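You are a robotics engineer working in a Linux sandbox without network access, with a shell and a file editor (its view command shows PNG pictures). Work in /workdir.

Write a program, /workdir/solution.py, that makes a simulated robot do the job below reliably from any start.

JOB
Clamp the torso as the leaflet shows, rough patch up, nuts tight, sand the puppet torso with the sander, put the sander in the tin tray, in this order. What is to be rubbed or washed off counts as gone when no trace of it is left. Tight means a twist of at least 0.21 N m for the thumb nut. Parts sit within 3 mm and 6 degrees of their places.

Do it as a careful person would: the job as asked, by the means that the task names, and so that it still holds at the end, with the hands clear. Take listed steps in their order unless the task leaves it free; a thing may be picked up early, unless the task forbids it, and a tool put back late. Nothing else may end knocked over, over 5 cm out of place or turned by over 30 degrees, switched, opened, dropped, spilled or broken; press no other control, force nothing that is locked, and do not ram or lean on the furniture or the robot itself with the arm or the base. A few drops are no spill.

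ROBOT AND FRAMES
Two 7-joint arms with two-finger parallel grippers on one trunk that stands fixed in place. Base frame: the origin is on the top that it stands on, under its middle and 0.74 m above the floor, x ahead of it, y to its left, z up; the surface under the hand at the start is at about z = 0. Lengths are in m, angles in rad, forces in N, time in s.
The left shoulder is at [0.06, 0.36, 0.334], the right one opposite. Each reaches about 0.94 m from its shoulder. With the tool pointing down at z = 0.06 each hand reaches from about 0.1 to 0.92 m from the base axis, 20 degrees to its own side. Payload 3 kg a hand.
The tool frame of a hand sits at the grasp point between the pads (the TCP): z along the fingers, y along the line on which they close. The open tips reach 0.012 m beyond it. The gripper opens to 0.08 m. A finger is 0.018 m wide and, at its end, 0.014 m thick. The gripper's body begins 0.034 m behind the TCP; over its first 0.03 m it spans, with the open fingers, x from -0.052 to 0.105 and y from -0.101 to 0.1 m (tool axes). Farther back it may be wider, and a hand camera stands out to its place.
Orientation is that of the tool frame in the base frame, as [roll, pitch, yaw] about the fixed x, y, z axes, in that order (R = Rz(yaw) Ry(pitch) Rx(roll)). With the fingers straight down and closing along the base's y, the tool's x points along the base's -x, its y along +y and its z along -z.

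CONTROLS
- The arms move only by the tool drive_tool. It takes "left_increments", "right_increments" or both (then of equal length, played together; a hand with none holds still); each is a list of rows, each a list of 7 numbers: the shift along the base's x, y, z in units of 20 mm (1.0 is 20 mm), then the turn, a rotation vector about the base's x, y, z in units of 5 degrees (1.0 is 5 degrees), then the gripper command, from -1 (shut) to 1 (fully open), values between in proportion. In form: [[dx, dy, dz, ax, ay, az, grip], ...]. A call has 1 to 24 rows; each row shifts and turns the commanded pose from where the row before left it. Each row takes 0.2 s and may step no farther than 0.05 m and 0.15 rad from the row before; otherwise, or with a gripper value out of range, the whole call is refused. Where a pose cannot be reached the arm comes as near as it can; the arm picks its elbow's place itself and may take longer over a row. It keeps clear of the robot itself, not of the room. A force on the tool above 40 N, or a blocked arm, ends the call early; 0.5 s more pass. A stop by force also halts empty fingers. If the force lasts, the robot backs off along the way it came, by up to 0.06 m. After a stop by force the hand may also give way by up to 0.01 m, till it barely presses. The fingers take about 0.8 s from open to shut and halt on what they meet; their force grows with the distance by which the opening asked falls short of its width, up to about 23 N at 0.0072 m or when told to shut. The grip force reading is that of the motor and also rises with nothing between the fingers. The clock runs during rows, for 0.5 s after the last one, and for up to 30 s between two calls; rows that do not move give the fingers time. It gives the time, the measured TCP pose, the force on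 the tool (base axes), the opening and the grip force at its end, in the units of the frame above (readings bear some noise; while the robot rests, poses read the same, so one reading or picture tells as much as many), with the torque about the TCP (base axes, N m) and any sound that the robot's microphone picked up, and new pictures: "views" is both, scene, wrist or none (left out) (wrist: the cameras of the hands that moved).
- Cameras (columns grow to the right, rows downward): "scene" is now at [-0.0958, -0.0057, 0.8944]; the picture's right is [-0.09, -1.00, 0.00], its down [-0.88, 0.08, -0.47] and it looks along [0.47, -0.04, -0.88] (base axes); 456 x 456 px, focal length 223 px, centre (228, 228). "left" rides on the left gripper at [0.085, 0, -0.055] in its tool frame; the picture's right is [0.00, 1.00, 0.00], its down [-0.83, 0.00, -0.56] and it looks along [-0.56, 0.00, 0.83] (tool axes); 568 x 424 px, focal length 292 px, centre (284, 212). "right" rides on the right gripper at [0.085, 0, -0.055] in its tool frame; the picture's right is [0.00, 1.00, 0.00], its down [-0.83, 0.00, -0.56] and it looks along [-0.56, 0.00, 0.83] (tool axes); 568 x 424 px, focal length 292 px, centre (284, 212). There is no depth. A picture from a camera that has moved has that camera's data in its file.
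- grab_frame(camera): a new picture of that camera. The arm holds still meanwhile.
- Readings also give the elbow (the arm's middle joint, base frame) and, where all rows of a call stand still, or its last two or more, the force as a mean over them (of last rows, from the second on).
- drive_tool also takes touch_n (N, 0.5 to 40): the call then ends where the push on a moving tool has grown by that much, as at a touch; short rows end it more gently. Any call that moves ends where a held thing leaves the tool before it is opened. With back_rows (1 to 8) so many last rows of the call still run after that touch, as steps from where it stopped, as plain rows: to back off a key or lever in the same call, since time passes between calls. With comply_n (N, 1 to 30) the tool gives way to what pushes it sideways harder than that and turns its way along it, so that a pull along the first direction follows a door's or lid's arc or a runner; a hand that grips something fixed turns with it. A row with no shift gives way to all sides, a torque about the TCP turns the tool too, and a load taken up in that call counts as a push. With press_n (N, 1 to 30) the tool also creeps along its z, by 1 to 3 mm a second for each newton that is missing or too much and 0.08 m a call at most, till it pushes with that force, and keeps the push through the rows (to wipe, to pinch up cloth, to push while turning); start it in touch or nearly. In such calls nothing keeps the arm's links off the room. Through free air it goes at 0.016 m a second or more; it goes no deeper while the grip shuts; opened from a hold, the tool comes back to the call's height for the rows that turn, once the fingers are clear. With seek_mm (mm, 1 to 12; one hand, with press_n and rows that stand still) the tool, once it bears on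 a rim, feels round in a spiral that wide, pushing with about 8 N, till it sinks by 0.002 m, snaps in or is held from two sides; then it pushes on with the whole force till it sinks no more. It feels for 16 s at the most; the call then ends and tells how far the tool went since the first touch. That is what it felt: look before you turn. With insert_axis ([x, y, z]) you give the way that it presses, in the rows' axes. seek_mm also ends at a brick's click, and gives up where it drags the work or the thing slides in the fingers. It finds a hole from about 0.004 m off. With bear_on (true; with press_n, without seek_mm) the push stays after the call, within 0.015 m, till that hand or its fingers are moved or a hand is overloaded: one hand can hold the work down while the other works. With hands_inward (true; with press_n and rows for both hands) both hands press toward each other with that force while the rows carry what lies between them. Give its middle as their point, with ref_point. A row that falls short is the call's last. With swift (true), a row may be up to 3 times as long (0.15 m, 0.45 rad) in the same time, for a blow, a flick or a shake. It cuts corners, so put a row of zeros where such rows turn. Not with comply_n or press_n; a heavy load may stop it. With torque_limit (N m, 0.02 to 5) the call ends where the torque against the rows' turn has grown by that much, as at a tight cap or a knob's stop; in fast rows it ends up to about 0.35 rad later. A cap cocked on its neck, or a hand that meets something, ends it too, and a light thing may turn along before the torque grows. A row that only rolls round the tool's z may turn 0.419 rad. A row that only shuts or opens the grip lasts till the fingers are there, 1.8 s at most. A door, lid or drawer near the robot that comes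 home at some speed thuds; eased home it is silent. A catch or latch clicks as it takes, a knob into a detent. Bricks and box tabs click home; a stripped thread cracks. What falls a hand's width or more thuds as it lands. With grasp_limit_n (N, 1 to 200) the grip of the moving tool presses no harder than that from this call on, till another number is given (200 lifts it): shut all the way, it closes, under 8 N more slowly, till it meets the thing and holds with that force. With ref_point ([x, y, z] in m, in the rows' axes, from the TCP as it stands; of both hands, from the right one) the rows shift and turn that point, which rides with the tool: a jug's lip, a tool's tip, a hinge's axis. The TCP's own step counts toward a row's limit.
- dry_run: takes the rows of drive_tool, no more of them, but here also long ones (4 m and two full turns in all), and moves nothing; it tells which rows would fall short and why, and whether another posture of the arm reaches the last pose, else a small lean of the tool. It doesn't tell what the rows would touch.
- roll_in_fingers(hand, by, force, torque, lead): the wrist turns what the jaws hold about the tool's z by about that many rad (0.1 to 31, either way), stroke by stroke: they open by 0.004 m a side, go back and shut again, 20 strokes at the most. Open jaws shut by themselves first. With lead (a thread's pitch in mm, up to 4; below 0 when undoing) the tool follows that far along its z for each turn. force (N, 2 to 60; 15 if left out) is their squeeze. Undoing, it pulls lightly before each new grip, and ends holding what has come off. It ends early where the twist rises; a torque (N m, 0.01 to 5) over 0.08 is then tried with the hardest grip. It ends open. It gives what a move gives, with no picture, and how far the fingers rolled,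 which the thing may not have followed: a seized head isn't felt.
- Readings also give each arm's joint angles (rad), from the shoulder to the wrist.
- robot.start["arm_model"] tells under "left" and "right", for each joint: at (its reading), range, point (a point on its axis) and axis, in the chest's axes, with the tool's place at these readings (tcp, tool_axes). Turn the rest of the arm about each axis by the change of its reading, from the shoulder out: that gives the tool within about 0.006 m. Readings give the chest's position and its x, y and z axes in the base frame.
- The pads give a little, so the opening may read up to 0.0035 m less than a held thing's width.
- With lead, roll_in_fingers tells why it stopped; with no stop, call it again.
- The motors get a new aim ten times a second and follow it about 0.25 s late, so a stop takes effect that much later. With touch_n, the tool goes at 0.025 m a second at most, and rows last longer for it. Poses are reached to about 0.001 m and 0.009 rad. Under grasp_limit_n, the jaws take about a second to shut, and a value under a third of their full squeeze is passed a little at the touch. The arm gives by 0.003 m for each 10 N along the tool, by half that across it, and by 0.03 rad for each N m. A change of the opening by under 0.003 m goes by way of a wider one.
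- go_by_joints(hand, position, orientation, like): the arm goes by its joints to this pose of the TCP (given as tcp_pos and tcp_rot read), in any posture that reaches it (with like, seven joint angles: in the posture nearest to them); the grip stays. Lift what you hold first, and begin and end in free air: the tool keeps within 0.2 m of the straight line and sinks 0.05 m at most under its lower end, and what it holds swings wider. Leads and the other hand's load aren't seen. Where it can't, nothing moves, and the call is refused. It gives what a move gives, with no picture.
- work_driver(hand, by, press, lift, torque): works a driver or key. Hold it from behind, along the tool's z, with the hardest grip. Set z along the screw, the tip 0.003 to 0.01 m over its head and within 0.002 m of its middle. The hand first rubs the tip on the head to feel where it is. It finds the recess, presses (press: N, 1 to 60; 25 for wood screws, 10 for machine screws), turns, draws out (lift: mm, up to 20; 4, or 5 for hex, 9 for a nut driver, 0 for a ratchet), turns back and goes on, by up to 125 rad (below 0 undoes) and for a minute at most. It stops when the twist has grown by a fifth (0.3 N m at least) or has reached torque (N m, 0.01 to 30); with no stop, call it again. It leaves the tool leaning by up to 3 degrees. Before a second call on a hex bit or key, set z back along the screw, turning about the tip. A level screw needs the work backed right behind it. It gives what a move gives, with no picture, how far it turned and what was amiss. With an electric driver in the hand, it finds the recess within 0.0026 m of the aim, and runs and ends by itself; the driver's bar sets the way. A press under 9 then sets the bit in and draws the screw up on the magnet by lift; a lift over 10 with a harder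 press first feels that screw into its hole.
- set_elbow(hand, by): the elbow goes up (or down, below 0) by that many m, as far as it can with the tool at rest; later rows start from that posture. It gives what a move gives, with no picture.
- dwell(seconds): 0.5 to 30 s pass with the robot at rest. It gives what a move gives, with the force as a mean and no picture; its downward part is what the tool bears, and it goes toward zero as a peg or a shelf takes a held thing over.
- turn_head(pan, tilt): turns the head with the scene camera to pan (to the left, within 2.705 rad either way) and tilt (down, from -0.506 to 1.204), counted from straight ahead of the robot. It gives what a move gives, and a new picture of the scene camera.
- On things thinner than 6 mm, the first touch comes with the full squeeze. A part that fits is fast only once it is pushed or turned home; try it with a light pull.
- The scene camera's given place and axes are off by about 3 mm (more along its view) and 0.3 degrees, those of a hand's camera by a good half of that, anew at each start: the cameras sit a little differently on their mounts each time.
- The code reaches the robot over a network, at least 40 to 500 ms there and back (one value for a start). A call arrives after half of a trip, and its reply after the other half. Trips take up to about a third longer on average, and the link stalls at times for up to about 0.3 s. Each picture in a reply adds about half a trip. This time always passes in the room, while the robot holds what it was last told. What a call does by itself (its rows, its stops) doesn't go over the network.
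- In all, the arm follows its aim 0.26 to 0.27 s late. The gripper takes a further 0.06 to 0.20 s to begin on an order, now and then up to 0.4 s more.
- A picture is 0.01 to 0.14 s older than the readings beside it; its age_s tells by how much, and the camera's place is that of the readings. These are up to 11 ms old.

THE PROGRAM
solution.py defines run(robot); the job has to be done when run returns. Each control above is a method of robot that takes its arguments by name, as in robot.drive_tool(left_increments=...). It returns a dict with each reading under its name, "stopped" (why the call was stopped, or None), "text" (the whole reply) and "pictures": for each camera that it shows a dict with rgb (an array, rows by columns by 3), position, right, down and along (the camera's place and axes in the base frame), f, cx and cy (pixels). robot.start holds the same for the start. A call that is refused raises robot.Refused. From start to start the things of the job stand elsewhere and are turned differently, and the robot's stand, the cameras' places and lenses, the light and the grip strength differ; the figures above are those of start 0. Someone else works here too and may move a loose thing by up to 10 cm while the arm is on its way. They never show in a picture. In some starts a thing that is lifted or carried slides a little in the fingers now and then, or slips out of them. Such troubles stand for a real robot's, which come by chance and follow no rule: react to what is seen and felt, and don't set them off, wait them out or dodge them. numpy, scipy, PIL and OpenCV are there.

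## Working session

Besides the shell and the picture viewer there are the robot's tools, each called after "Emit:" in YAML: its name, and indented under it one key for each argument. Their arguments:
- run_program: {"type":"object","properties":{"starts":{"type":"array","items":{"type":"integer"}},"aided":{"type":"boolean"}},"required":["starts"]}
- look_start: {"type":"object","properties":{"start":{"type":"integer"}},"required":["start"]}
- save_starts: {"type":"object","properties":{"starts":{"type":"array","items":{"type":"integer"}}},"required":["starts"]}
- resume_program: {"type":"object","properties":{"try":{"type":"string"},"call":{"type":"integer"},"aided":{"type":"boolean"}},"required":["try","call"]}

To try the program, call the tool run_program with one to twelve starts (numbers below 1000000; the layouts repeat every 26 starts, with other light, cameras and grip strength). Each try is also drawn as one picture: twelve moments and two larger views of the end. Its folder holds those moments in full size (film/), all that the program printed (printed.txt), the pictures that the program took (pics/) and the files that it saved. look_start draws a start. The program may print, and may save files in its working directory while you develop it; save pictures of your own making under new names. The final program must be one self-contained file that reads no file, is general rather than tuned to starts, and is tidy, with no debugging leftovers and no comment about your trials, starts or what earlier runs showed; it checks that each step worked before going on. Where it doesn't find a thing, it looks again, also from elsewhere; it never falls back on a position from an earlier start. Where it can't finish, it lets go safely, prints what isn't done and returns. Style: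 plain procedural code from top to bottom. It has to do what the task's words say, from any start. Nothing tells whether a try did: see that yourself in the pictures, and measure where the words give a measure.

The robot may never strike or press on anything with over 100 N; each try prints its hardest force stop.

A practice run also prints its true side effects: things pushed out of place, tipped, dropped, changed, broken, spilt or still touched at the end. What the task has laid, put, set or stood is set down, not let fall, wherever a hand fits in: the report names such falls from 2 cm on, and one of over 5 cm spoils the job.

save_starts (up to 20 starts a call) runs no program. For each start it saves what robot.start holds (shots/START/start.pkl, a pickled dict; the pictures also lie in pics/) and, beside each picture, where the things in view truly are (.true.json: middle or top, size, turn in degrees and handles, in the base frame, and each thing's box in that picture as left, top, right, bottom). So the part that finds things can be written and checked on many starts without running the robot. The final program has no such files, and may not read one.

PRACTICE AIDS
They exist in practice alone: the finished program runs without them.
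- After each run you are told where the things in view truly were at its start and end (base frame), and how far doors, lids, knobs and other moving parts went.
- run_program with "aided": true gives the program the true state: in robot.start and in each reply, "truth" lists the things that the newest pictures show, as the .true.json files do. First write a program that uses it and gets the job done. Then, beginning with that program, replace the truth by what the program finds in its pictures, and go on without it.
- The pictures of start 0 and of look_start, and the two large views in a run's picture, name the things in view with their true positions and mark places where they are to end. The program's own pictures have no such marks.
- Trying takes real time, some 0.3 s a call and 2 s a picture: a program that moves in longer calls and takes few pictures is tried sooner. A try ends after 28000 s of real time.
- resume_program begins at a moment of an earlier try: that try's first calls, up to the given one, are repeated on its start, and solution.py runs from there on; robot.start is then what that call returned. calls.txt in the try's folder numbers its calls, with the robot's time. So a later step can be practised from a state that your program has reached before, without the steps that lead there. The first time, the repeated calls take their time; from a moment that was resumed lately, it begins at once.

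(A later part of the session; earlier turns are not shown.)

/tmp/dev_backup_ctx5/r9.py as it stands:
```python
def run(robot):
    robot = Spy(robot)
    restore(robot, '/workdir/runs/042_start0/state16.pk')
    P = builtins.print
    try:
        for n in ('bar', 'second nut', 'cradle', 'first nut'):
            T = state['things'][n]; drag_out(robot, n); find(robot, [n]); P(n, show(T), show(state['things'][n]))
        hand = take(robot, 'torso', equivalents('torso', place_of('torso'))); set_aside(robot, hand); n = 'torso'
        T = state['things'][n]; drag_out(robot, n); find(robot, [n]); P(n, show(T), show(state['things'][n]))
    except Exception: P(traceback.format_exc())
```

```bash
cd /workdir && ls && ls dev && cat dev/r9.py && cat dev/topple.py && wc -l dev/p[0-9]*.py && ls runs | tail -30
```

```text
__pycache__
build.sh
dev
dev_old
mk.sh
montage.py
pics
runs
shots
solution.py
start0
summ.sh
v
TT.pk
cam010.pk
col.pk
crop.py
devlib.py
ex1.py
ex10.py
ex11.py
ex12.py
ex13.py
ex14.py
ex15.py
ex2.py
ex3.py
ex4.py
ex5.py
ex6.py
ex7.py
ex8.py
ex9.py
exlib.py
exlib2.py
lib0.py
log.py
models_dev.py
mont.py
offlib.py
ov.py
p00_head.py
p10_kin.py
p20_move.py
p30_fit.py
p40_shapes.py
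p45_see.py
p50_grasp.py
p60_look.py
p70_handle.py
p80_job.py
r1.py
r2.py
r3.py
r4.py
r5.py
r6.py
r7.py
r8.py
r9.py
sub.py
t10.py
t11.py
t12.py
t13.py
t14.py
t15.py
t16.py
t2.py
t20.py
t21.py
t22.py
t23.py
t24.py
t25.py
t26.py
t27.py
t28.py
t29.py
t3.py
t30.py
t31.py
t32.py
t33.py
t34.py
t35.py
t36.py
t37.py
t38.py
t39.py
t4.py
t40.py
t41.py
t42.py
t43.py
t5.py
t6.py
t7.py
t8.py
t9.py
t_kin.py
topple.py
topview.py
def run(robot):
    robot = Spy(robot)
    restore(robot, '/workdir/runs/050_start17/state18.pk')
    def upright(robot, n):
        for _ in range(3):
            if n not in state['things']: find(robot, [n])
            if not any(lie_of(n, state['things'][n])[0]): break
            grasps = fetching_grasps(n); cost, hand, grasp, opening = best_grasp(n, grasps)
            if pick_up(robot, hand, n, grasp, opening): set_aside(robot, hand_over(robot, hand)); return
    try:
        for n, k in (('cradle', 1), ('bar', 2), ('sander', 2), ('sander', 3), ('first nut', 2), ('torso', 2)):
            carry_out(robot, f'topple {n} {k}', topple, n, k, attempts=2)
            carry_out(robot, f'upright {n}', upright, n, attempts=2)
        carry_out(robot, 'end', park_both)
    except Exception: print(traceback.format_exc())
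def topple(robot, name, k):
    """dev only: lays the part down in its k-th lie"""
    global handing_costs
    kind = kind_of(name); lie = LIES[kind][k]; keepT = state['things'][name]; others = dict(state['things'])
    state['things'] = {name: flat_pose(0.35, 0.1, 0, 0.7) @ lying(name, lie[0])}
    tools, op, pen = fetching_grasps(name); pen = pen + 3 * crowding(name, state['things'][name] @ tools, op)
    G = squared_up(name, tools[pen.argmin()]); Ks, c = handing_costs(name, G[None], lie[2] / 1000); K = Ks[c.argmin()]
    state['things'] = others
    for h in HANDS:
        if h not in state['calibrated']: calibrate(robot, h)
    w = LIES[kind][0][2] / 1000
    Ks = np.array([E @ K for E in equivalents(name, np.eye(4))]); Gs = [E @ G for E in equivalents(name, np.eye(4))]
    hand = take(robot, name, (Ks, np.full(len(Ks), w + 0.018), np.zeros(len(Ks))))
    i = np.argmin([sum(gap_between(T, inverse(state['held'][hand][1]))) for T in Ks])
    E = equivalents(name, np.eye(4))[i]
    state['held'][hand] = name, state['held'][hand][1] @ E
    old, first = handing_costs, LIES[kind][0]
    handing_costs = lambda *a: (G[None], np.zeros((1, 1))); LIES[kind][0] = (*first[:2], lie[2], *first[3:])
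    try: hand = hand_over(robot, hand)
    finally: handing_costs = old; LIES[kind][0] = first
    set_aside(robot, hand)
    state['disturbed'].add(name); forget(name)
wrap('handing_costs', lambda r, *a: f'{r[1].min():.1f}')
   68 dev/p00_head.py
  137 dev/p10_kin.py
  181 dev/p20_move.py
  207 dev/p30_fit.py
   87 dev/p40_shapes.py
  224 dev/p45_see.py
  138 dev/p50_grasp.py
  133 dev/p60_look.py
  243 dev/p70_handle.py
  300 dev/p80_job.py
 1718 total
038_start6
039_start6
040_start12
040_start2
040_start7
040_start9
041_start9
042_start0
043_start0
044_start0
045_start0
046_start0
047_start0
048_start0
049_start0
050_start13
050_start14
050_start15
050_start16
050_start17
050_start18
050_start19
050_start20
050_start21
050_start22
050_start23
050_start24
051_start0
052_start0
053_start0
```

```bash
cd /workdir && cat dev/p00_head.py dev/p10_kin.py dev/p20_move.py
```

```text
"""Clamp the puppet torso in its jig, sand its rough patch and put the sander in the tin tray."""
import cv2
import numpy as np
from scipy import ndimage
from scipy.sparse.csgraph import shortest_path
from scipy.spatial.distance import cdist
from scipy.spatial.transform import Rotation

HANDS = ('left', 'right')
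UP = np.array([0.0, 0.0, 1.0])
state = {}


class Setback(Exception):
    """Something went wrong with a step."""


# ---------------------------------------------------------------- poses (4 x 4 matrices)

def pose(position=(0, 0, 0), turn=(0, 0, 0)):
    T = np.eye(4)
    T[:3, :3] = Rotation.from_rotvec(turn).as_matrix()
    T[:3, 3] = position
    return T


def flat_pose(x, y, z, yaw):
    return pose((x, y, z), (0, 0, yaw))


def inverse(T):
    return np.linalg.inv(T)


def apply(T, points):
    """The points moved by a pose, or by each of a stack of poses."""
    return np.asarray(points) @ np.swapaxes(T[..., :3, :3], -1, -2) + (T[:3, 3] if T.ndim == 2 else T[:, None, :3, 3])


def raised(T, height):
    return pose((0, 0, height)) @ T


def backed(tool, height):
    """The tool drawn back along its own axis till it is that much higher."""
    return tool @ pose((0, 0, height / min(tool[2, 2], -0.6)))


def yaw_of(T):
    return np.arctan2(T[1, 0], T[0, 0])


def turn_of(T):
    return Rotation.from_matrix(T[:3, :3]).as_rotvec()


def gap_between(A, B):
    """Distance and angle between two poses."""
    return np.linalg.norm(A[:3, 3] - B[:3, 3]), np.linalg.norm(turn_of(inverse(A) @ B))


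def unit(v):
    return v / np.maximum(np.linalg.norm(v, axis=-1, keepdims=True), 1e-12)


def tool_down(position, yaw, lean=0.0):
    """Fingers down, the hand camera facing along yaw; a lean turns the camera further down."""
    return flat_pose(*position, yaw) @ pose(turn=(0, np.pi + lean, 0))


# ---------------------------------------------------------------- the arms and the room

HAND_BALLS = np.array([[0, y, z, 0.024] for y in (-0.08, -0.04, 0, 0.04, 0.08) for z in (-0.054, -0.09)]
                      + [[-0.035, 0, -0.058, 0.019], [0.087, 0, -0.064, 0.023], [0, 0.04, -0.005, 0.017], [0, -0.04, -0.005, 0.017],
                         [0, 0, -0.14, 0.055], [0, 0, -0.2, 0.05], [0, 0, -0.26, 0.052]])
MAST_BALLS = np.vstack([[0, 0, 0.025, 0.052], [0.048, 0, 0.088, 0.028],
                        np.linspace([0, 0, 0.1, 0.036], [-0.13, 0, 0.9, 0.05], 24)])


def arm_frames(hand, q):
    """Joint points, joint axes and tool poses for a batch of joint angles."""
    model = state['arm_model'][hand]
    q = np.atleast_2d(q)
    R = np.tile(np.eye(3), (len(q), 1, 1))
    t = np.tile(np.array(state['reading']['chest position'], float), (len(q), 1))
    points, axes = [], []
    for j in range(7):
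        point, axis = np.array(model['point'][j]), unit(np.array(model['axis'][j]))
        points.append(R @ point + t)
        axes.append(R @ axis)
        K = np.cross(np.eye(3), axis)
        angle = (q[:, j] - model['at'][j])[:, None, None]
        R = R @ (np.eye(3) + np.sin(angle) * K + (1 - np.cos(angle)) * (K @ K))
        t = points[-1] - R @ point
    tool = np.tile(np.eye(4), (len(q), 1, 1))
    tool[:, :3, :3] = R @ np.array(model['tool_axes']).T
    tool[:, :3, 3] = R @ np.array(model['tcp']) + t
    return np.stack(points, 1), np.stack(axes, 1), tool


def arm_balls(hand, q):
    """Balls that cover the arm's foot (6), its links (8) and its hand: centres and radii."""
    points, axes, tool = arm_frames(hand, q)
    shoulder, upper, elbow, wrist = points[:, 1], points[:, 2], points[:, 3], points[:, 4]
    foot = [shoulder - drop * UP for drop in (0.29, 0.25, 0.21, 0.1)] + [shoulder + side * axes[:, 1] for side in (-0.06, 0.06)]
    links = [(2 * shoulder + upper) / 3, (shoulder + 2 * upper) / 3, upper,
             *[elbow + part * (wrist - elbow) for part in (0, 0.25, 0.5, 0.75, 1)]]
    radii = np.r_[0.105, 0.105, 0.105, 0.085, 0.09, 0.09, 0.08, 0.075, 0.075, 0.1, 0.085, 0.075, 0.07, 0.085, HAND_BALLS[:, 3]]
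    return np.concatenate([np.stack(foot + links, 1), apply(tool, HAND_BALLS[:, :3])], 1), radii


def other(hand):
    return HANDS[hand == 'left']


def joints(hand):
    return np.array(state['reading'][hand + '_joint angles'], float)


def ball_clearances(hand, centres, radii, other_arm=None):
    """Room left by each row of balls: to the walls and the leaflet, and to the mast, the arm's foot and the other arm.

    The other arm is taken to be at rest unless its posture is given.
    """
    room = np.full(len(centres), 1.0)
    for point, normal in state['edges'][:2]:
        room = np.minimum(room, ((centres - point) @ normal - radii).min(1))
    if state['leaflet'] is not None:
        local = apply(inverse(state['leaflet']), centres)
        outside = np.maximum(np.abs(local[..., 0]) - 0.21, local[..., 2] - 0.27)
        in_front = -0.87 * local[..., 1] + 0.49 * local[..., 2]
        room = np.minimum(room, (np.maximum(outside, in_front) - radii).min(1))
    resting, sizes = arm_balls(other(hand), state['resting'][other(hand)] if other_arm is None else other_arm)
    fixed = np.vstack([resting[0], resting[0, :4] * [1, -1, 1], MAST_BALLS[:, :3]])
    body = (cdist(centres.reshape(-1, 3), fixed) - np.r_[sizes[:4], sizes[4:] + 0.018, sizes[:4], MAST_BALLS[:, 3]]).min(1)
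    return room, (body.reshape(len(centres), -1) - radii).min(1)


def clearances(hand, q, other_arm=None):
    """Room left, for each posture, to the walls and the leaflet and to the rest of the robot."""
    centres, radii = arm_balls(hand, q)
    room, body = ball_clearances(hand, centres[:, 6:], radii[6:], other_arm)
    own = np.linalg.norm(centres[:, 13:, None] - centres[:, None, 4:7], axis=-1) - radii[13:, None] - radii[4:7]
    return room, np.minimum(body, own.min((1, 2)))


def tightness(room, body):
    cost = 6 * np.maximum(0, 1 - room / 0.06) ** 2 + 6 * np.maximum(0, 1 - body / 0.05) ** 2
    return np.where((room < 0.012) | (body < 0.002), np.inf, cost)


def solve_joints(hand, targets, seeds):
    """Joint angles near the seeds for the tool poses, and whether each pose is reached."""
    low, high = np.array(state['arm_model'][hand]['range']).T
    q = np.clip(seeds, low, high)
    for round_ in range(30):
        points, axes, tool = arm_frames(hand, q)
        turn = Rotation.from_matrix(targets[:, :3, :3] @ tool[:, :3, :3].transpose(0, 2, 1)).as_rotvec()
        error = np.hstack([targets[:, :3, 3] - tool[:, :3, 3], 0.3 * turn])
        size = np.linalg.norm(error, axis=1)
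        if size.max() < 2e-4 and round_ > 15:
            break
        J = np.concatenate([np.cross(axes, tool[:, None, :3, 3] - points), 0.3 * axes], 2)
        error *= np.minimum(1, 0.15 / np.maximum(size, 1e-9))[:, None]
        away = (0.5 * (np.maximum(0, low + 0.35 - q) - np.maximum(0, q + 0.35 - high)) * (round_ < 15))[:, :, None]
        across = J.transpose(0, 2, 1)
        step = away + J @ np.linalg.solve(across @ J + 2e-4 * np.eye(6), error[:, :, None] - across @ away)
        q = np.clip(q + step[:, :, 0], low, high)
    return q, size < 1.5e-3


def posture_cost(hand, q):
    """Low for roomy postures with the elbow up; infinite for those that don't fit."""
    low, high = np.array(state['arm_model'][hand]['range']).T
    spare = np.minimum(q - low, high - q)
    elbow_height = arm_frames(hand, q)[0][:, 3, 2]
    cost = tightness(*clearances(hand, q)) + 3 * (np.maximum(0, 1 - spare / 0.3) ** 2).sum(1)
    cost += 0.15 * q[:, 2] ** 2 + 0.1 * q[:, 4] ** 2 + 6 * np.maximum(0, 0.5 - elbow_height)
    for refused in state['refused postures'][hand]:
        cost += 12 * (np.abs(q - refused).max(1) < 0.3)
    return np.where(spare.min(1) < 0.03, np.inf, cost)


def postures(hand, routes):
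    """For each route, a list of tool poses, some postures in which to begin it and their costs."""
    routes = np.array(routes)
    model = state['arm_model'][hand]
    seeds = [[-swivel, 0.3, swivel, 2.3 + 0.2 * abs(wrist), wrist, 0.7 - 0.35 * abs(wrist), 0]
             for swivel in (-1.0, -0.5, 0.0, 0.5, 1.0) for wrist in (-2.4, -1.2, 0.0, 1.2, 2.4)]
    seeds = np.tile(seeds + [joints(hand)], (len(routes), 1, 1))
    reach = routes[:, 0, :2, 3] - np.array(model['point'][0][:2])
    seeds[:, :-1, 0] += np.arctan2(reach[:, 1:], reach[:, :1]) * np.sign(model['axis'][0][2])
    routes = np.repeat(routes, seeds.shape[1], 0)
    q, cost, path = seeds.reshape(-1, 7), 0, []
    _, axes, tools = arm_frames(hand, q)
    now, wanted = tools[:, :3, 0], routes[:, 0, :3, 0]
    roll = np.arctan2((np.cross(now, wanted) * axes[:, 6]).sum(1), (now * wanted).sum(1))
    middle = np.mean(model['range'][6])
    q[:, 6] = (q[:, 6] + roll - middle + np.pi) % (2 * np.pi) + middle - np.pi
    for targets in routes.transpose(1, 0, 2, 3):
        q, reached = solve_joints(hand, targets, q)
        cost = np.maximum(cost, np.where(reached, posture_cost(hand, q), np.inf))
        path.append(q)
    cost[np.abs(np.diff(path, axis=0)).max((0, 2), initial=0) > 1.0] = np.inf
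    return path[0].reshape(seeds.shape), cost.reshape(seeds.shape[:2])


# ---------------------------------------------------------------- moving

SAFE_HEIGHT = 0.115
FOLDED = np.array([0, -0.3, 0, 1.35, 0, 2.09, 0])
STILL = (np.zeros(3), np.zeros(3))
HAND_CORNERS = np.array([[0, 0.055, 0.012], [0, -0.055, 0.012], [0.105, 0, -0.045], [-0.052, 0, -0.04],
                         [0, 0.1, -0.034], [0, -0.1, -0.034]])
CAMERA_IN_TOOL = np.array([[0, -0.828, -0.561, 0.085], [1, 0, 0, 0], [0, -0.561, 0.828, -0.055], [0, 0, 0, 1]])


def keep(reading):
    """Takes in the robot's reply, and notices if a held thing is gone."""
    state['reading'] = reading
    for hand, (name, _) in list(state['held'].items()):
        if finger_gap(hand) < 0.012:
            del state['held'][hand]
            state['disturbed'].add(name)
            state['last places'][name] = tool_pose(hand)[:3, 3]
            raise Setback(f'the {name} slipped out of the fingers')
    return reading


def tool_pose(hand):
    T = pose(state['reading'][hand + '_tcp_pos'])
    T[:3, :3] = Rotation.from_euler('xyz', state['reading'][hand + '_tcp_rot']).as_matrix()
    return T


def finger_gap(hand):
    return state['reading'][hand + '_finger_gap']


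def force_on(hand):
    return np.array(state['reading'][hand + '_force'])


def drive(robot, hand, steps, **options):
    """Plays steps of (shift, turn) in m and rad with the hand's present grip. Returns why it stopped early, or None."""
    rows = [[*(np.asarray(shift) / 0.02), *(np.degrees(turn) / 5), state['opening'][hand] / 0.04 - 1] for shift, turn in steps]
    stopped = keep(robot.drive_tool(**{hand + '_increments': np.array(rows).tolist()}, **options))['stopped']
    for shift, turn in steps:
        aim = state['aim'][hand]
        state['aim'][hand] = pose(aim[:3, 3] + shift, turn) @ pose(turn=turn_of(aim))
    if stopped or options.keys() & {'press_n', 'comply_n'}:
        state['aim'][hand] = tool_pose(hand)
    return stopped


def slide(robot, hand, target, step=0.02, **options):
    """Moves the tool in a straight line. Returns why it stopped early, or None."""
    start = state['aim'][hand]
    shift, turn = target[:3, 3] - start[:3, 3], turn_of(target @ inverse(start))
    count = int(max(1, np.ceil(np.linalg.norm(shift) / step), np.ceil(np.linalg.norm(turn) / 0.12)))
    for first in range(0, count, 24):
        stopped = drive(robot, hand, [(shift / count, turn / count)] * min(24, count - first), **options)
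        if stopped:
            return stopped
    return None


def set_grip(robot, hand, opening):
    state['opening'][hand] = min(opening, 0.08)
    drive(robot, hand, [STILL] * 4)


def go(robot, hand, target, q=None):
    """One move by the joints, which also is the most exact way to make a small correction."""
    like = joints(hand) if q is None else q
    try:
        reading = keep(robot.go_by_joints(hand=hand, position=target[:3, 3].tolist(), like=like.tolist(),
                                          orientation=Rotation.from_matrix(target[:3, :3]).as_euler('xyz').tolist()))
    except robot.Refused:
        return False
    state['aim'][hand] = tool_pose(hand) if reading['stopped'] else target
    return not reading['stopped']


def way_is_free(hand, start, end):
    """Whether the straight way in joint space stays clear of everything and near the tool's straight line."""
    q = np.linspace(start, end, 5 + int(np.abs(end - start).max() / 0.08))
    tool = arm_frames(hand, q)[2]
    room, body = clearances(hand, q, joints(other(hand)))
    lowest = apply(tool, np.vstack([HAND_CORNERS, load_points(hand)]))[:, :, 2].min(1)
    tcp = tool[:, :3, 3]
    astray = np.linalg.norm(tcp[:, None] - np.linspace(tcp[0], tcp[-1], 20), axis=-1).min(1).max()
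    return (room.min() >= min(0.04, room[0], room[-1]) - 0.003 and body.min() >= min(0.04, body[0], body[-1]) - 0.003
            and lowest.min() >= min(SAFE_HEIGHT, lowest[0], lowest[-1]) - 0.006
            and astray < 0.18 and tcp[:, 2].min() > min(tcp[0, 2], tcp[-1, 2]) - 0.04)


def plan_way(hand, end):
    """Postures to pass on the way to the posture end; none if no way is found."""
    start = joints(hand)
    if way_is_free(hand, start, end):
        return [end]
    low, high = np.array(state['arm_model'][hand]['range']).T
    random = state['random']
    ends = arm_frames(hand, np.array([start, end]))[2]
    lifted = [solve_joints(hand, np.array([raised(T, h) for h in (0.04, 0.1, 0.2)]), np.tile(q, (3, 1)))[0]
              for T, q in zip(ends, (start, end))]
    between = start + (end - start) * random.uniform(-0.1, 1.1, (250, 7)) + random.normal(0, 0.25, (250, 7))
    between[:, [1, 3]] -= random.uniform(0, 0.4, (250, 2))
    nodes = np.clip(np.vstack(lifted + [between]), low + 0.1, high - 0.1)
    tools = arm_frames(hand, nodes)[2]
    spare = np.minimum(*clearances(hand, nodes, joints(other(hand))))
    fits = (spare > 0.04) & (tools[:, 2, 2] < 0.2) & (tools[:, 2, 3] > SAFE_HEIGHT + 0.06)
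    nodes = np.vstack([start, nodes[fits], end])
    lengths = np.linalg.norm((nodes[:, None] - nodes) * [2, 2, 1.5, 1.5, 0.7, 0.7, 0.4], axis=-1) + 0.5
    checked = set()
    for _ in range(600):
        before = shortest_path(lengths, method='D', indices=0, return_predecessors=True)[1]
        path = [len(nodes) - 1]
        while before[path[0]] >= 0:
            path.insert(0, before[path[0]])
        if path[0] != 0:
            return []
        for a, b in zip(path, path[1:]):
            if (a, b) not in checked and not way_is_free(hand, nodes[a], nodes[b]):
                lengths[a, b] = lengths[b, a] = np.inf
                break
            checked.add((a, b))
        else:
            return list(nodes[path[1:]])
    return []


def travel(robot, hand, target, end):
    """Takes the tool through free air to the target, in the posture end. Returns whether it got there."""
    for stride in (0.8, 0.3):
        way = plan_way(hand, end)
        stops = [q for a, b in zip([joints(hand), *way], way)
                 for q in np.linspace(a, b, 2 + int(np.linalg.norm((b - a) * [1, 1, 1, 1, 1, 1, 0.5]) / stride))[1:]]
        if way and all(go(robot, hand, arm_frames(hand, q)[2][0], q) for q in stops[:-1]) and go(robot, hand, target, end):
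            return True
    return False


def begin_route(robot, hand, routes, penalties=0.0):
    """Travels to the start of the best route that the arm can follow. Returns its number, or None."""
    q, cost = postures(hand, routes)
    if np.isfinite(cost.min()):
        park(robot, other(hand))
        state['working'] = hand
    cost = cost + np.reshape(penalties, (-1, 1)) + 0.15 * np.abs(q - joints(hand)).sum(2)
    for _ in range(6):
        number, posture = np.unravel_index(cost.argmin(), cost.shape)
        if not np.isfinite(cost.min()):
            break
        if travel(robot, hand, routes[number][0], q[number, posture]):
            return number
        state['refused postures'][hand].append(q[number, posture])
        cost[np.abs(q - q[number, posture]).max(2) < 0.3] = np.inf
    return None


def by_ease(hands, routes):
    """The hands, the one that can best follow one of the routes first."""
    return sorted(hands, key=lambda hand: postures(hand, routes)[1].min() + (hand != state['working']))


def choose_resting_postures():
    """An arm rests folded up high, turned as far outward as the walls allow."""
    for hand in HANDS:
        q = np.tile(FOLDED, (15, 1))
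        q[:, 0] = np.linspace(-0.6, 1.3, 15)
        spare = np.minimum(*clearances(hand, q))
        state['resting'][hand] = q[np.argmax(spare > min(0.06, spare.max() - 0.01))]


def park(robot, hand):
    end = state['resting'][hand]
    if np.abs(end - joints(hand)).max() > 0.2 and not travel(robot, hand, arm_frames(hand, end)[2][0], end):
        raise Setback(f'the {hand} arm found no way to its resting place')


def viewing_pose(point, distance, yaw, lean):
    """The tool pose at which its camera has the point ahead, a little clear of the fingers."""
    T = tool_down((0, 0, 0), yaw, lean)
    return pose(point - apply(T @ CAMERA_IN_TOOL, distance * unit(np.array([0, -0.12, 1])))) @ T
```

```bash
cd /workdir && cat dev/p30_fit.py dev/p40_shapes.py
```

```text
# ---------------------------------------------------------------- shapes, and fitting them to the edges in pictures

def solid(*lofts):
    """A triangle mesh of lofts. A loft is a stack of rings with equally many points each, closed at both ends."""
    vertices, faces = [], []
    for rings in lofts:
        rings = np.asarray(rings, float)
        count, size = rings.shape[:2]
        index = sum(map(len, vertices)) + np.arange(count * size).reshape(count, size)
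        caps = np.repeat(index[-1, -1] + np.array([[1], [2]]), size, 1)
        a = np.vstack([caps[:1], index, caps[1:]])
        b = np.roll(a, -1, 1)
        triangles = np.vstack([np.stack([a[1:-1], b[1:-1], b[2:]], -1).reshape(-1, 3)[:-size],
                               np.stack([a[:-2], b[1:-1], a[1:-1]], -1).reshape(-1, 3)[:size],
                               np.stack([a[1:-1], b[2:], a[2:]], -1).reshape(-1, 3)[:-size],
                               np.stack([a[-2], b[-2], a[-1]], -1)])
        vertices.append(np.vstack([rings.reshape(-1, 3), rings[[0, -1]].mean(1)]))
        corners = np.vstack(vertices)[triangles]
        faces.append(triangles if np.linalg.det(corners - corners.mean((0, 1))).sum() > 0 else triangles[:, ::-1])
    vertices, faces = np.vstack(vertices) / 1000, np.vstack(faces)
    corners = vertices[faces]
    normals = unit(np.cross(corners[:, 1] - corners[:, 0], corners[:, 2] - corners[:, 0]))
    sides = np.sort(np.stack([faces, np.roll(faces, -1, 1)], -1).reshape(-1, 2), axis=1)
    order = np.lexsort(sides.T)
    edges, beside = sides[order[::2]], (order // 3).reshape(-1, 2)
    sharp = (normals[beside[:, 0]] * normals[beside[:, 1]]).sum(1) < 0.55
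    boxes = np.array([[np.min(rings, (0, 1)), np.max(rings, (0, 1))] for rings in lofts]) / 1000
    return dict(vertices=vertices, faces=faces, normals=normals, edges=edges, beside=beside, sharp=sharp, boxes=boxes)


def ring(z, radius, x=0.0, y=0.0, count=16):
    angle = np.arange(count) * 2 * np.pi / count
    return np.stack([x + radius * np.cos(angle), y + radius * np.sin(angle), np.full(count, z)], 1)


def rounded(z, length, width, corner):
    angle = (np.arange(4)[:, None] + np.linspace(0, 1, 4)).ravel() * np.pi / 2
    signs = np.repeat([[1, 1], [-1, 1], [-1, -1], [1, -1]], 4, 0)
    outline = signs * [length / 2 - corner, width / 2 - corner] + corner * np.stack([np.cos(angle), np.sin(angle)], 1)
    return np.c_[outline, np.full(16, z)]


def beam(x, width, stations):
    """A block along y; at each station (y, bottom, top) its cross-section is a rectangle."""
    return [[(x - width / 2, y, bottom), (x + width / 2, y, bottom), (x + width / 2, y, top), (x - width / 2, y, top)]
            for y, bottom, top in stations]


def notch(half_length, half_width, rim, depth, power=2.0):
    """Stations (y, level) along a face with a rounded notch in its middle."""
    across = np.sin(np.linspace(-1.35, 1.35, 13)) / np.sin(1.35)
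    sink = (1 - np.abs(0.97 * across) ** power) ** (1 / power)
    level = rim + depth * (sink - sink[0]) / (1 - sink[0])
    return [(-half_length, rim), *zip(half_width * across, level), (half_length, rim)]


def oval(x, half_width, half_height, power=2.0, z=0.0):
    angle = (np.arange(28) + 0.5) * 2 * np.pi / 28
    c, s = np.cos(angle), np.sin(angle)
    radius = (np.abs(c) ** power + np.abs(s) ** power) ** (-1 / power)
    return np.stack([np.full(28, x), half_width * radius * c, z + half_height * radius * s], 1)


def make_view(reading, camera):
    """A picture with what is needed to relate it to the room."""
    picture = reading['pictures'][camera]
    given = pose(picture['position'])
    given[:3, :3] = Rotation.from_matrix(np.stack([picture['right'], picture['down'], picture['along']], 1)).as_matrix()
    view = dict(camera=camera, rgb=picture['rgb'], given=given, f=picture['f'], centre=np.array([picture['cx'], picture['cy']]) - 0.5,
                tones=cv2.GaussianBlur(np.log(picture['rgb'].astype(np.float32) + 25), (0, 0), 0.6),
                postures={hand: joints(hand) for hand in HANDS})
    if camera in HANDS:
        view.update(tool=tool_pose(camera), gap=finger_gap(camera))
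    return view


def shrunk(view, factor):
    tones = cv2.resize(view['tones'], None, fx=1 / factor, fy=1 / factor, interpolation=cv2.INTER_AREA)
    return {**view, 'tones': tones, 'f': view['f'] / factor, 'centre': (view['centre'] + 0.5) / factor - 0.5}


def camera_pose(view):
    return view['given'] @ state['camera_error'][view['camera']]


def project(view, points, camera=None):
    local = apply(inverse(camera_pose(view) if camera is None else camera), points)
    return view['centre'] + view['f'] * local[..., :2] / np.maximum(local[..., 2:], 1e-3)


def point_at_height(view, pixels, z):
    camera = camera_pose(view)
    offsets = (np.asarray(pixels) - view['centre']) / view['f']
    rays = np.concatenate([offsets, np.ones(offsets.shape[:-1] + (1,))], -1) @ camera[:3, :3].T
    return camera[:3, 3] + rays * (z - camera[2, 3]) / np.minimum(rays[..., 2:], -1e-3)


def sample(image, pixels):
    grid = np.asarray(pixels, np.float32)
    values = cv2.remap(image, grid.reshape(len(grid), -1, 2), None, cv2.INTER_LINEAR, borderMode=cv2.BORDER_REPLICATE)
    return values.reshape(grid.shape[:-1] + image.shape[2:])


def hidden_by(shape, eye, points):
    """Which points the shape hides from the eye (all in the shape's frame)."""
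    corners = shape['vertices'][shape['faces']] - eye
    corners = corners[(corners[:, 0] * shape['normals']).sum(1) < -1e-5]
    corners = corners[np.abs(np.linalg.det(corners)) > 1e-14]
    weights = ((points - eye) @ np.linalg.inv(corners).transpose(1, 0, 2).reshape(3, -1)).reshape(len(points), -1, 3)
    return ((weights.min(2) > 0) & (weights.sum(2) > 1.008)).any(1)


def in_sight(view, points, others=()):
    """Which points lie in the picture, hidden neither by the hand nor by the others, given as (shape, pose)."""
    pixels, eye = project(view, points), camera_pose(view)[:3, 3]
    seen = ((pixels > 3) & (pixels < np.array(view['tones'].shape[1::-1]) - 4)).all(1)
    if 'tool' in view:
        halves = [(FINGER, view['tool'] @ pose(turn=(0, 0, side)) @ pose((0, view['gap'] / 2, 0))) for side in (0, np.pi)]
        others = [*others, *halves, (PALM, view['tool'])]
    for shape, T in others:
        if seen.any():
            seen[seen] = ~hidden_by(shape, apply(inverse(T), eye), apply(inverse(T), points[seen]))
    return seen


def outline(shape, T, view, others=(), spacing=4.0):
    """Points on the edges that the view should show: edge numbers and places along them."""
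    eye = apply(inverse(T), camera_pose(view)[:3, 3])
    facing = ((eye - shape['vertices'][shape['faces'][:, 0]]) * shape['normals']).sum(1)[shape['beside']] > 0
    chosen = np.flatnonzero((facing[:, 0] != facing[:, 1]) | (shape['sharp'] & facing[:, 0]))
    ends = project(view, apply(T, shape['vertices']))[shape['edges'][chosen]]
    run = np.r_[0, np.cumsum(np.minimum(np.linalg.norm(ends[:, 1] - ends[:, 0], axis=1), 600))]
    marks = np.arange(spacing / 2, run[-1], max(spacing, run[-1] / 600))
    which = np.searchsorted(run, marks) - 1
    edge, along = chosen[which], (marks - run[which]) / (run[which + 1] - run[which])
    points = edge_points(shape, edge, along)
    seen = in_sight(view, apply(T, points), others)
    if seen.any():
        seen[seen] = ~hidden_by(shape, eye, points[seen])
    return edge[seen], along[seen]


def edge_points(shape, edge, along):
    ends = shape['vertices'][shape['edges'][edge]]
    return ends[:, 0] + along[:, None] * (ends[:, 1] - ends[:, 0])


def match_edges(shape, T, view, edge, along, reach):
    """Looks across each outline point for the picture's edge: its pixel, the normal and how clear it is."""
    pixels = project(view, apply(T, edge_points(shape, edge, along)))
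    tangent = unit(project(view, apply(T, edge_points(shape, edge, along + 0.01))) - pixels)
    normal = tangent[:, ::-1] * [1, -1]
    steps = np.arange(-reach - 1, reach + 1.01, 0.5)
    grid = pixels[:, None, None] + steps[:, None, None] * normal[:, None, None] + np.array([[-1.2], [0], [1.2]]) * tangent[:, None, None]
    profile = sample(view['tones'], grid).mean(2)
    slope = profile[:, 2:] - profile[:, :-2]
    grey = slope.mean(2, keepdims=True)
    strength = np.sqrt(grey[..., 0] ** 2 + 4 * ((slope - grey) ** 2).sum(2))
    middle = strength[:, 1:-1]
    peaks = (middle >= strength[:, :-2]) & (middle > strength[:, 2:])
    best = (peaks * np.sqrt(middle) * np.exp(-0.5 * (steps[2:-2] / reach) ** 2)).argmax(1)
    rows = np.arange(len(best))
    left, top, right = (strength[rows, best + k] for k in range(3))
    offset = steps[2:-2][best] + 0.25 * (left - right) / np.minimum(left - 2 * top + right, -1e-6)
    clarity = np.clip((top - 0.015) / 0.05, 0, 1) * peaks[rows, best]
    return pixels + np.clip(offset, -reach - 1, reach + 1)[:, None] * normal, normal, clarity


def fit(shape, T, views, freedom, reaches=(8, 5, 3, 2, 1.5), others=(), camera_freedom=None):
    """Moves the shape till its edges lie on those in the views. Returns its pose and the share of edges found.

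    freedom is the spread allowed for the three shifts and three turns in the shape's own axes. With camera_freedom
    the error in the camera's given pose is fitted as well.
    """
    camera = views[0]['camera']
    spread = np.r_[freedom, np.zeros(6) if camera_freedom is None else camera_freedom]
    start, error = T, state['camera_error'][camera]
    x, share = np.zeros(12), 0.0

    def misses(x, matches):
        placed, shift = start @ pose(*(x * spread)[:6].reshape(2, 3)), pose(*(x * spread)[6:].reshape(2, 3))
        return np.concatenate([((project(view, apply(placed, points), view['given'] @ error @ shift if view['camera'] == camera else None)
                                 - pixels) * normal).sum(1) for view, points, pixels, normal, _ in matches])

    for reach in reaches:
        matches = []
        for view in views:
            edge, along = outline(shape, T, view, others)
            if len(edge):
                matches.append((view, edge_points(shape, edge, along), *match_edges(shape, T, view, edge, along, reach)))
        if sum(len(match[1]) for match in matches) < 12:
            return T, 0.0
        clarity = np.concatenate([match[4] for match in matches])
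        miss = misses(x, matches)
        J = np.stack([(misses(x + 1e-3 * step, matches) - miss) / 1e-3 if free else 0 * miss
                      for step, free in zip(np.eye(12), spread)], 1)
        step = np.zeros(12)
        for _ in range(6):
            weight = clarity / (1 + ((miss + J @ step) / (0.35 * reach)) ** 2) ** 2
            step = np.linalg.solve(J.T @ (J * weight[:, None]) + np.eye(12), -J.T @ (weight * miss) - x)
        x = x + step
        share = np.mean((np.abs(miss + J @ step) < 1.0) * np.minimum(1, 2 * clarity))
        T = start @ pose(*(x * spread)[:6].reshape(2, 3))
        state['camera_error'][camera] = error @ pose(*(x * spread)[6:].reshape(2, 3))
    return T, share


# ---------------------------------------------------------------- the things of the job (shapes in mm)

def star(z, radius, lobes=0.0):
    angle = np.arange(36) * np.pi / 18
    reach = radius + lobes * np.cos(6 * angle)
    return np.stack([reach * np.cos(angle), reach * np.sin(angle), np.full(36, z)], 1)


def holes(z):
    return [[ring(z, 4.55, 0, y), ring(z + 0.05, 4.55, 0, y)] for y in (-42, 42)]


FINGER = solid([[(-11.5, y0, z), (11.5, y0, z), (11.5, y1, z), (-11.5, y1, z)]
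                for z, y0, y1 in [(-45, 0, 30), (-13, 0, 21), (13, 0, 16)]])
PALM = solid(beam(0, 50, [(-100, -80, -34), (100, -80, -34)]))
TORSO_STATIONS = [(-78, 29), (-76.5, 30), (-70, 30), (-65.3, 25), (-34, 25), (-30, 27.6), (-14, 29), (3, 37.4), (8.5, 39),
                  (38.5, 39), (47.5, 33), (52.5, 18)]
SHAPES = dict(
    jig=solid(beam(0, 220, [(-72, 0, 18), (72, 0, 18)]),
              beam(71.3, 20, [(y, 18, z) for y, z in notch(30, 11.7, 51.5, -11.5)]),
              *[[ring(18, 3.8, -45, y), ring(90.7, 3.8, -45, y), ring(92, 3.2, -45, y)] for y in (-42, 42)],
              *[[ring(18, 4, x, y, 10), ring(19.3, 4, x, y, 10)] for x in (-96, 96) for y in (-60, 60)]),
    cradle=solid(beam(0, 26, [(y, 0, z) for y, z in notch(58, 25.6, 34, -15.3, 5.3)]), *holes(34)),
    bar=solid(beam(0, 26, [(y, z, 26) for y, z in notch(58, 26.7, 0, 14.8, 3.9)]), *holes(26)),
    torso=solid([oval(x, half, 0.6 * half, 3) for x, half in TORSO_STATIONS], [oval(52, 11, 11), oval(78, 11, 11)]),
    nut=solid([star(0.3, 8.8), star(4.8, 8.8), star(5.7, 14.1, 1.47), star(6.7, 15.1, 1.47), star(14.3, 15.1, 1.47),
               star(15.8, 14.4, 1.47), star(16.5, 12.8, 1.47), star(17, 6)], *[[ring(z, 4.1), ring(z + 0.05, 4.1)] for z in (0, 17)]),
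    sander=solid([rounded(0, 41.2, 69, 3.5), rounded(27.5, 41.2, 68.4, 3.5), rounded(30, 39.5, 66.7, 3), rounded(31.5, 34, 61, 2)]),
    tray=solid([rounded(0, 118, 103, 9), rounded(18, 123, 108, 10.5)]),
    rest=solid(beam(0, 166, [(-32, 0, 7), (32, 0, 7)]), beam(-49, 23.5, [(-32, 7, 14.5), (32, 7, 14.5)]),
               beam(67, 15.7, [(y, 7, z) for y, z in notch(30, 12, 27, -9, 20)])),
    leaflet=solid([[(x, y, z) for y, z in ((0, 0), (150, 265), (190, 0))] for x in (-210, 210)]))

SYMMETRY = dict(cradle=2, bar=2, torso=1, nut=6, sander=2, tray=2)
# The ways in which a part may lie, as turns from upright (degrees). With each go the holds on it from above:
# their headings (degrees), the width between the fingers and the range of places over the part's middle (mm).
LIES = dict(
    cradle=[((0, 0, 0), (90, -90), 26, (0, 0, 20), (0, 46, 24)),
            ((0, 180, 0), (90, -90), 26, (0, 30, 18), (0, 48, 26)),
            ((0, -90, 0), (90, -90), 34, (0, 36, 16), (0, 50, 23))],
    bar=[((0, 0, 0), (90, -90), 26, (0, 0, 17), (0, 46, 23)),
         ((0, 180, 0), (90, -90), 26, (0, 34, 16), (0, 48, 22)),
         ((0, -90, 0), (90, -90), 26, (0, 36, 16), (0, 50, 23))],
    sander=[((0, 0, 0), (90, -90), 42, (0, 0, 18), (0, 22, 26)),
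            ((0, 180, 0), (90, -90), 42, (0, 8, 18), (0, 26, 28)),
            ((0, -90, 0), (90, -90), 31, (0, 8, 24), (0, 28, 38)),
            ((90, 0, 0), (0, 180), 31, (0, 0, 54), (0, 0, 66))],
    torso=[((0, 0, 0), (0, 180), 58, (-52, 0, 26), (-23, 0, 30)),
           ((180, 0, 0), (0, 180), 52, (-60, 0, 22), (-42, 0, 30)),
           ((90, 0, 0), (0, 180), 46, (20, 0, 49), (36, 0, 56))],
    nut=[((0, 0, 0), range(0, 360, 60), 30, (0, 0, 14), (0, 0, 18)),
         ((0, 180, 0), range(30, 360, 60), 30, (0, 0, 14), (0, 0, 17)),
         ((0, -90, 0), (90, -90), 17, (0, 0, 18), (0, 0, 28))])


def kind_of(name):
    return name.split()[-1]


def shape_of(name):
    return SHAPES[kind_of(name)]


def lying(name, turn=(0, 0, 0)):
    """The pose of the thing turned by so many degrees, on the bench with its middle over the origin."""
    turned = pose(turn=np.radians(turn))
    points = apply(turned, shape_of(name)['vertices'])
    return pose(-np.r_[(points.min(0) + points.max(0))[:2] / 2, points[:, 2].min()]) @ turned


def lie_of(name, T):
    """The entry of LIES that comes nearest to the pose."""
    return max(LIES[kind_of(name)], key=lambda lie: lying(name, lie[0])[2, :3] @ T[2, :3])


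def moved(shape, T):
    return {**shape, 'vertices': apply(T, shape['vertices']), 'normals': shape['normals'] @ T[:3, :3].T}


def load_points(hand):
    """Points of what the hand holds, in the tool's frame."""
    if hand not in state['held']:
        return np.zeros((0, 3))
    name, in_hand = state['held'][hand]
    return apply(in_hand, shape_of(name)['vertices'][::7])
```

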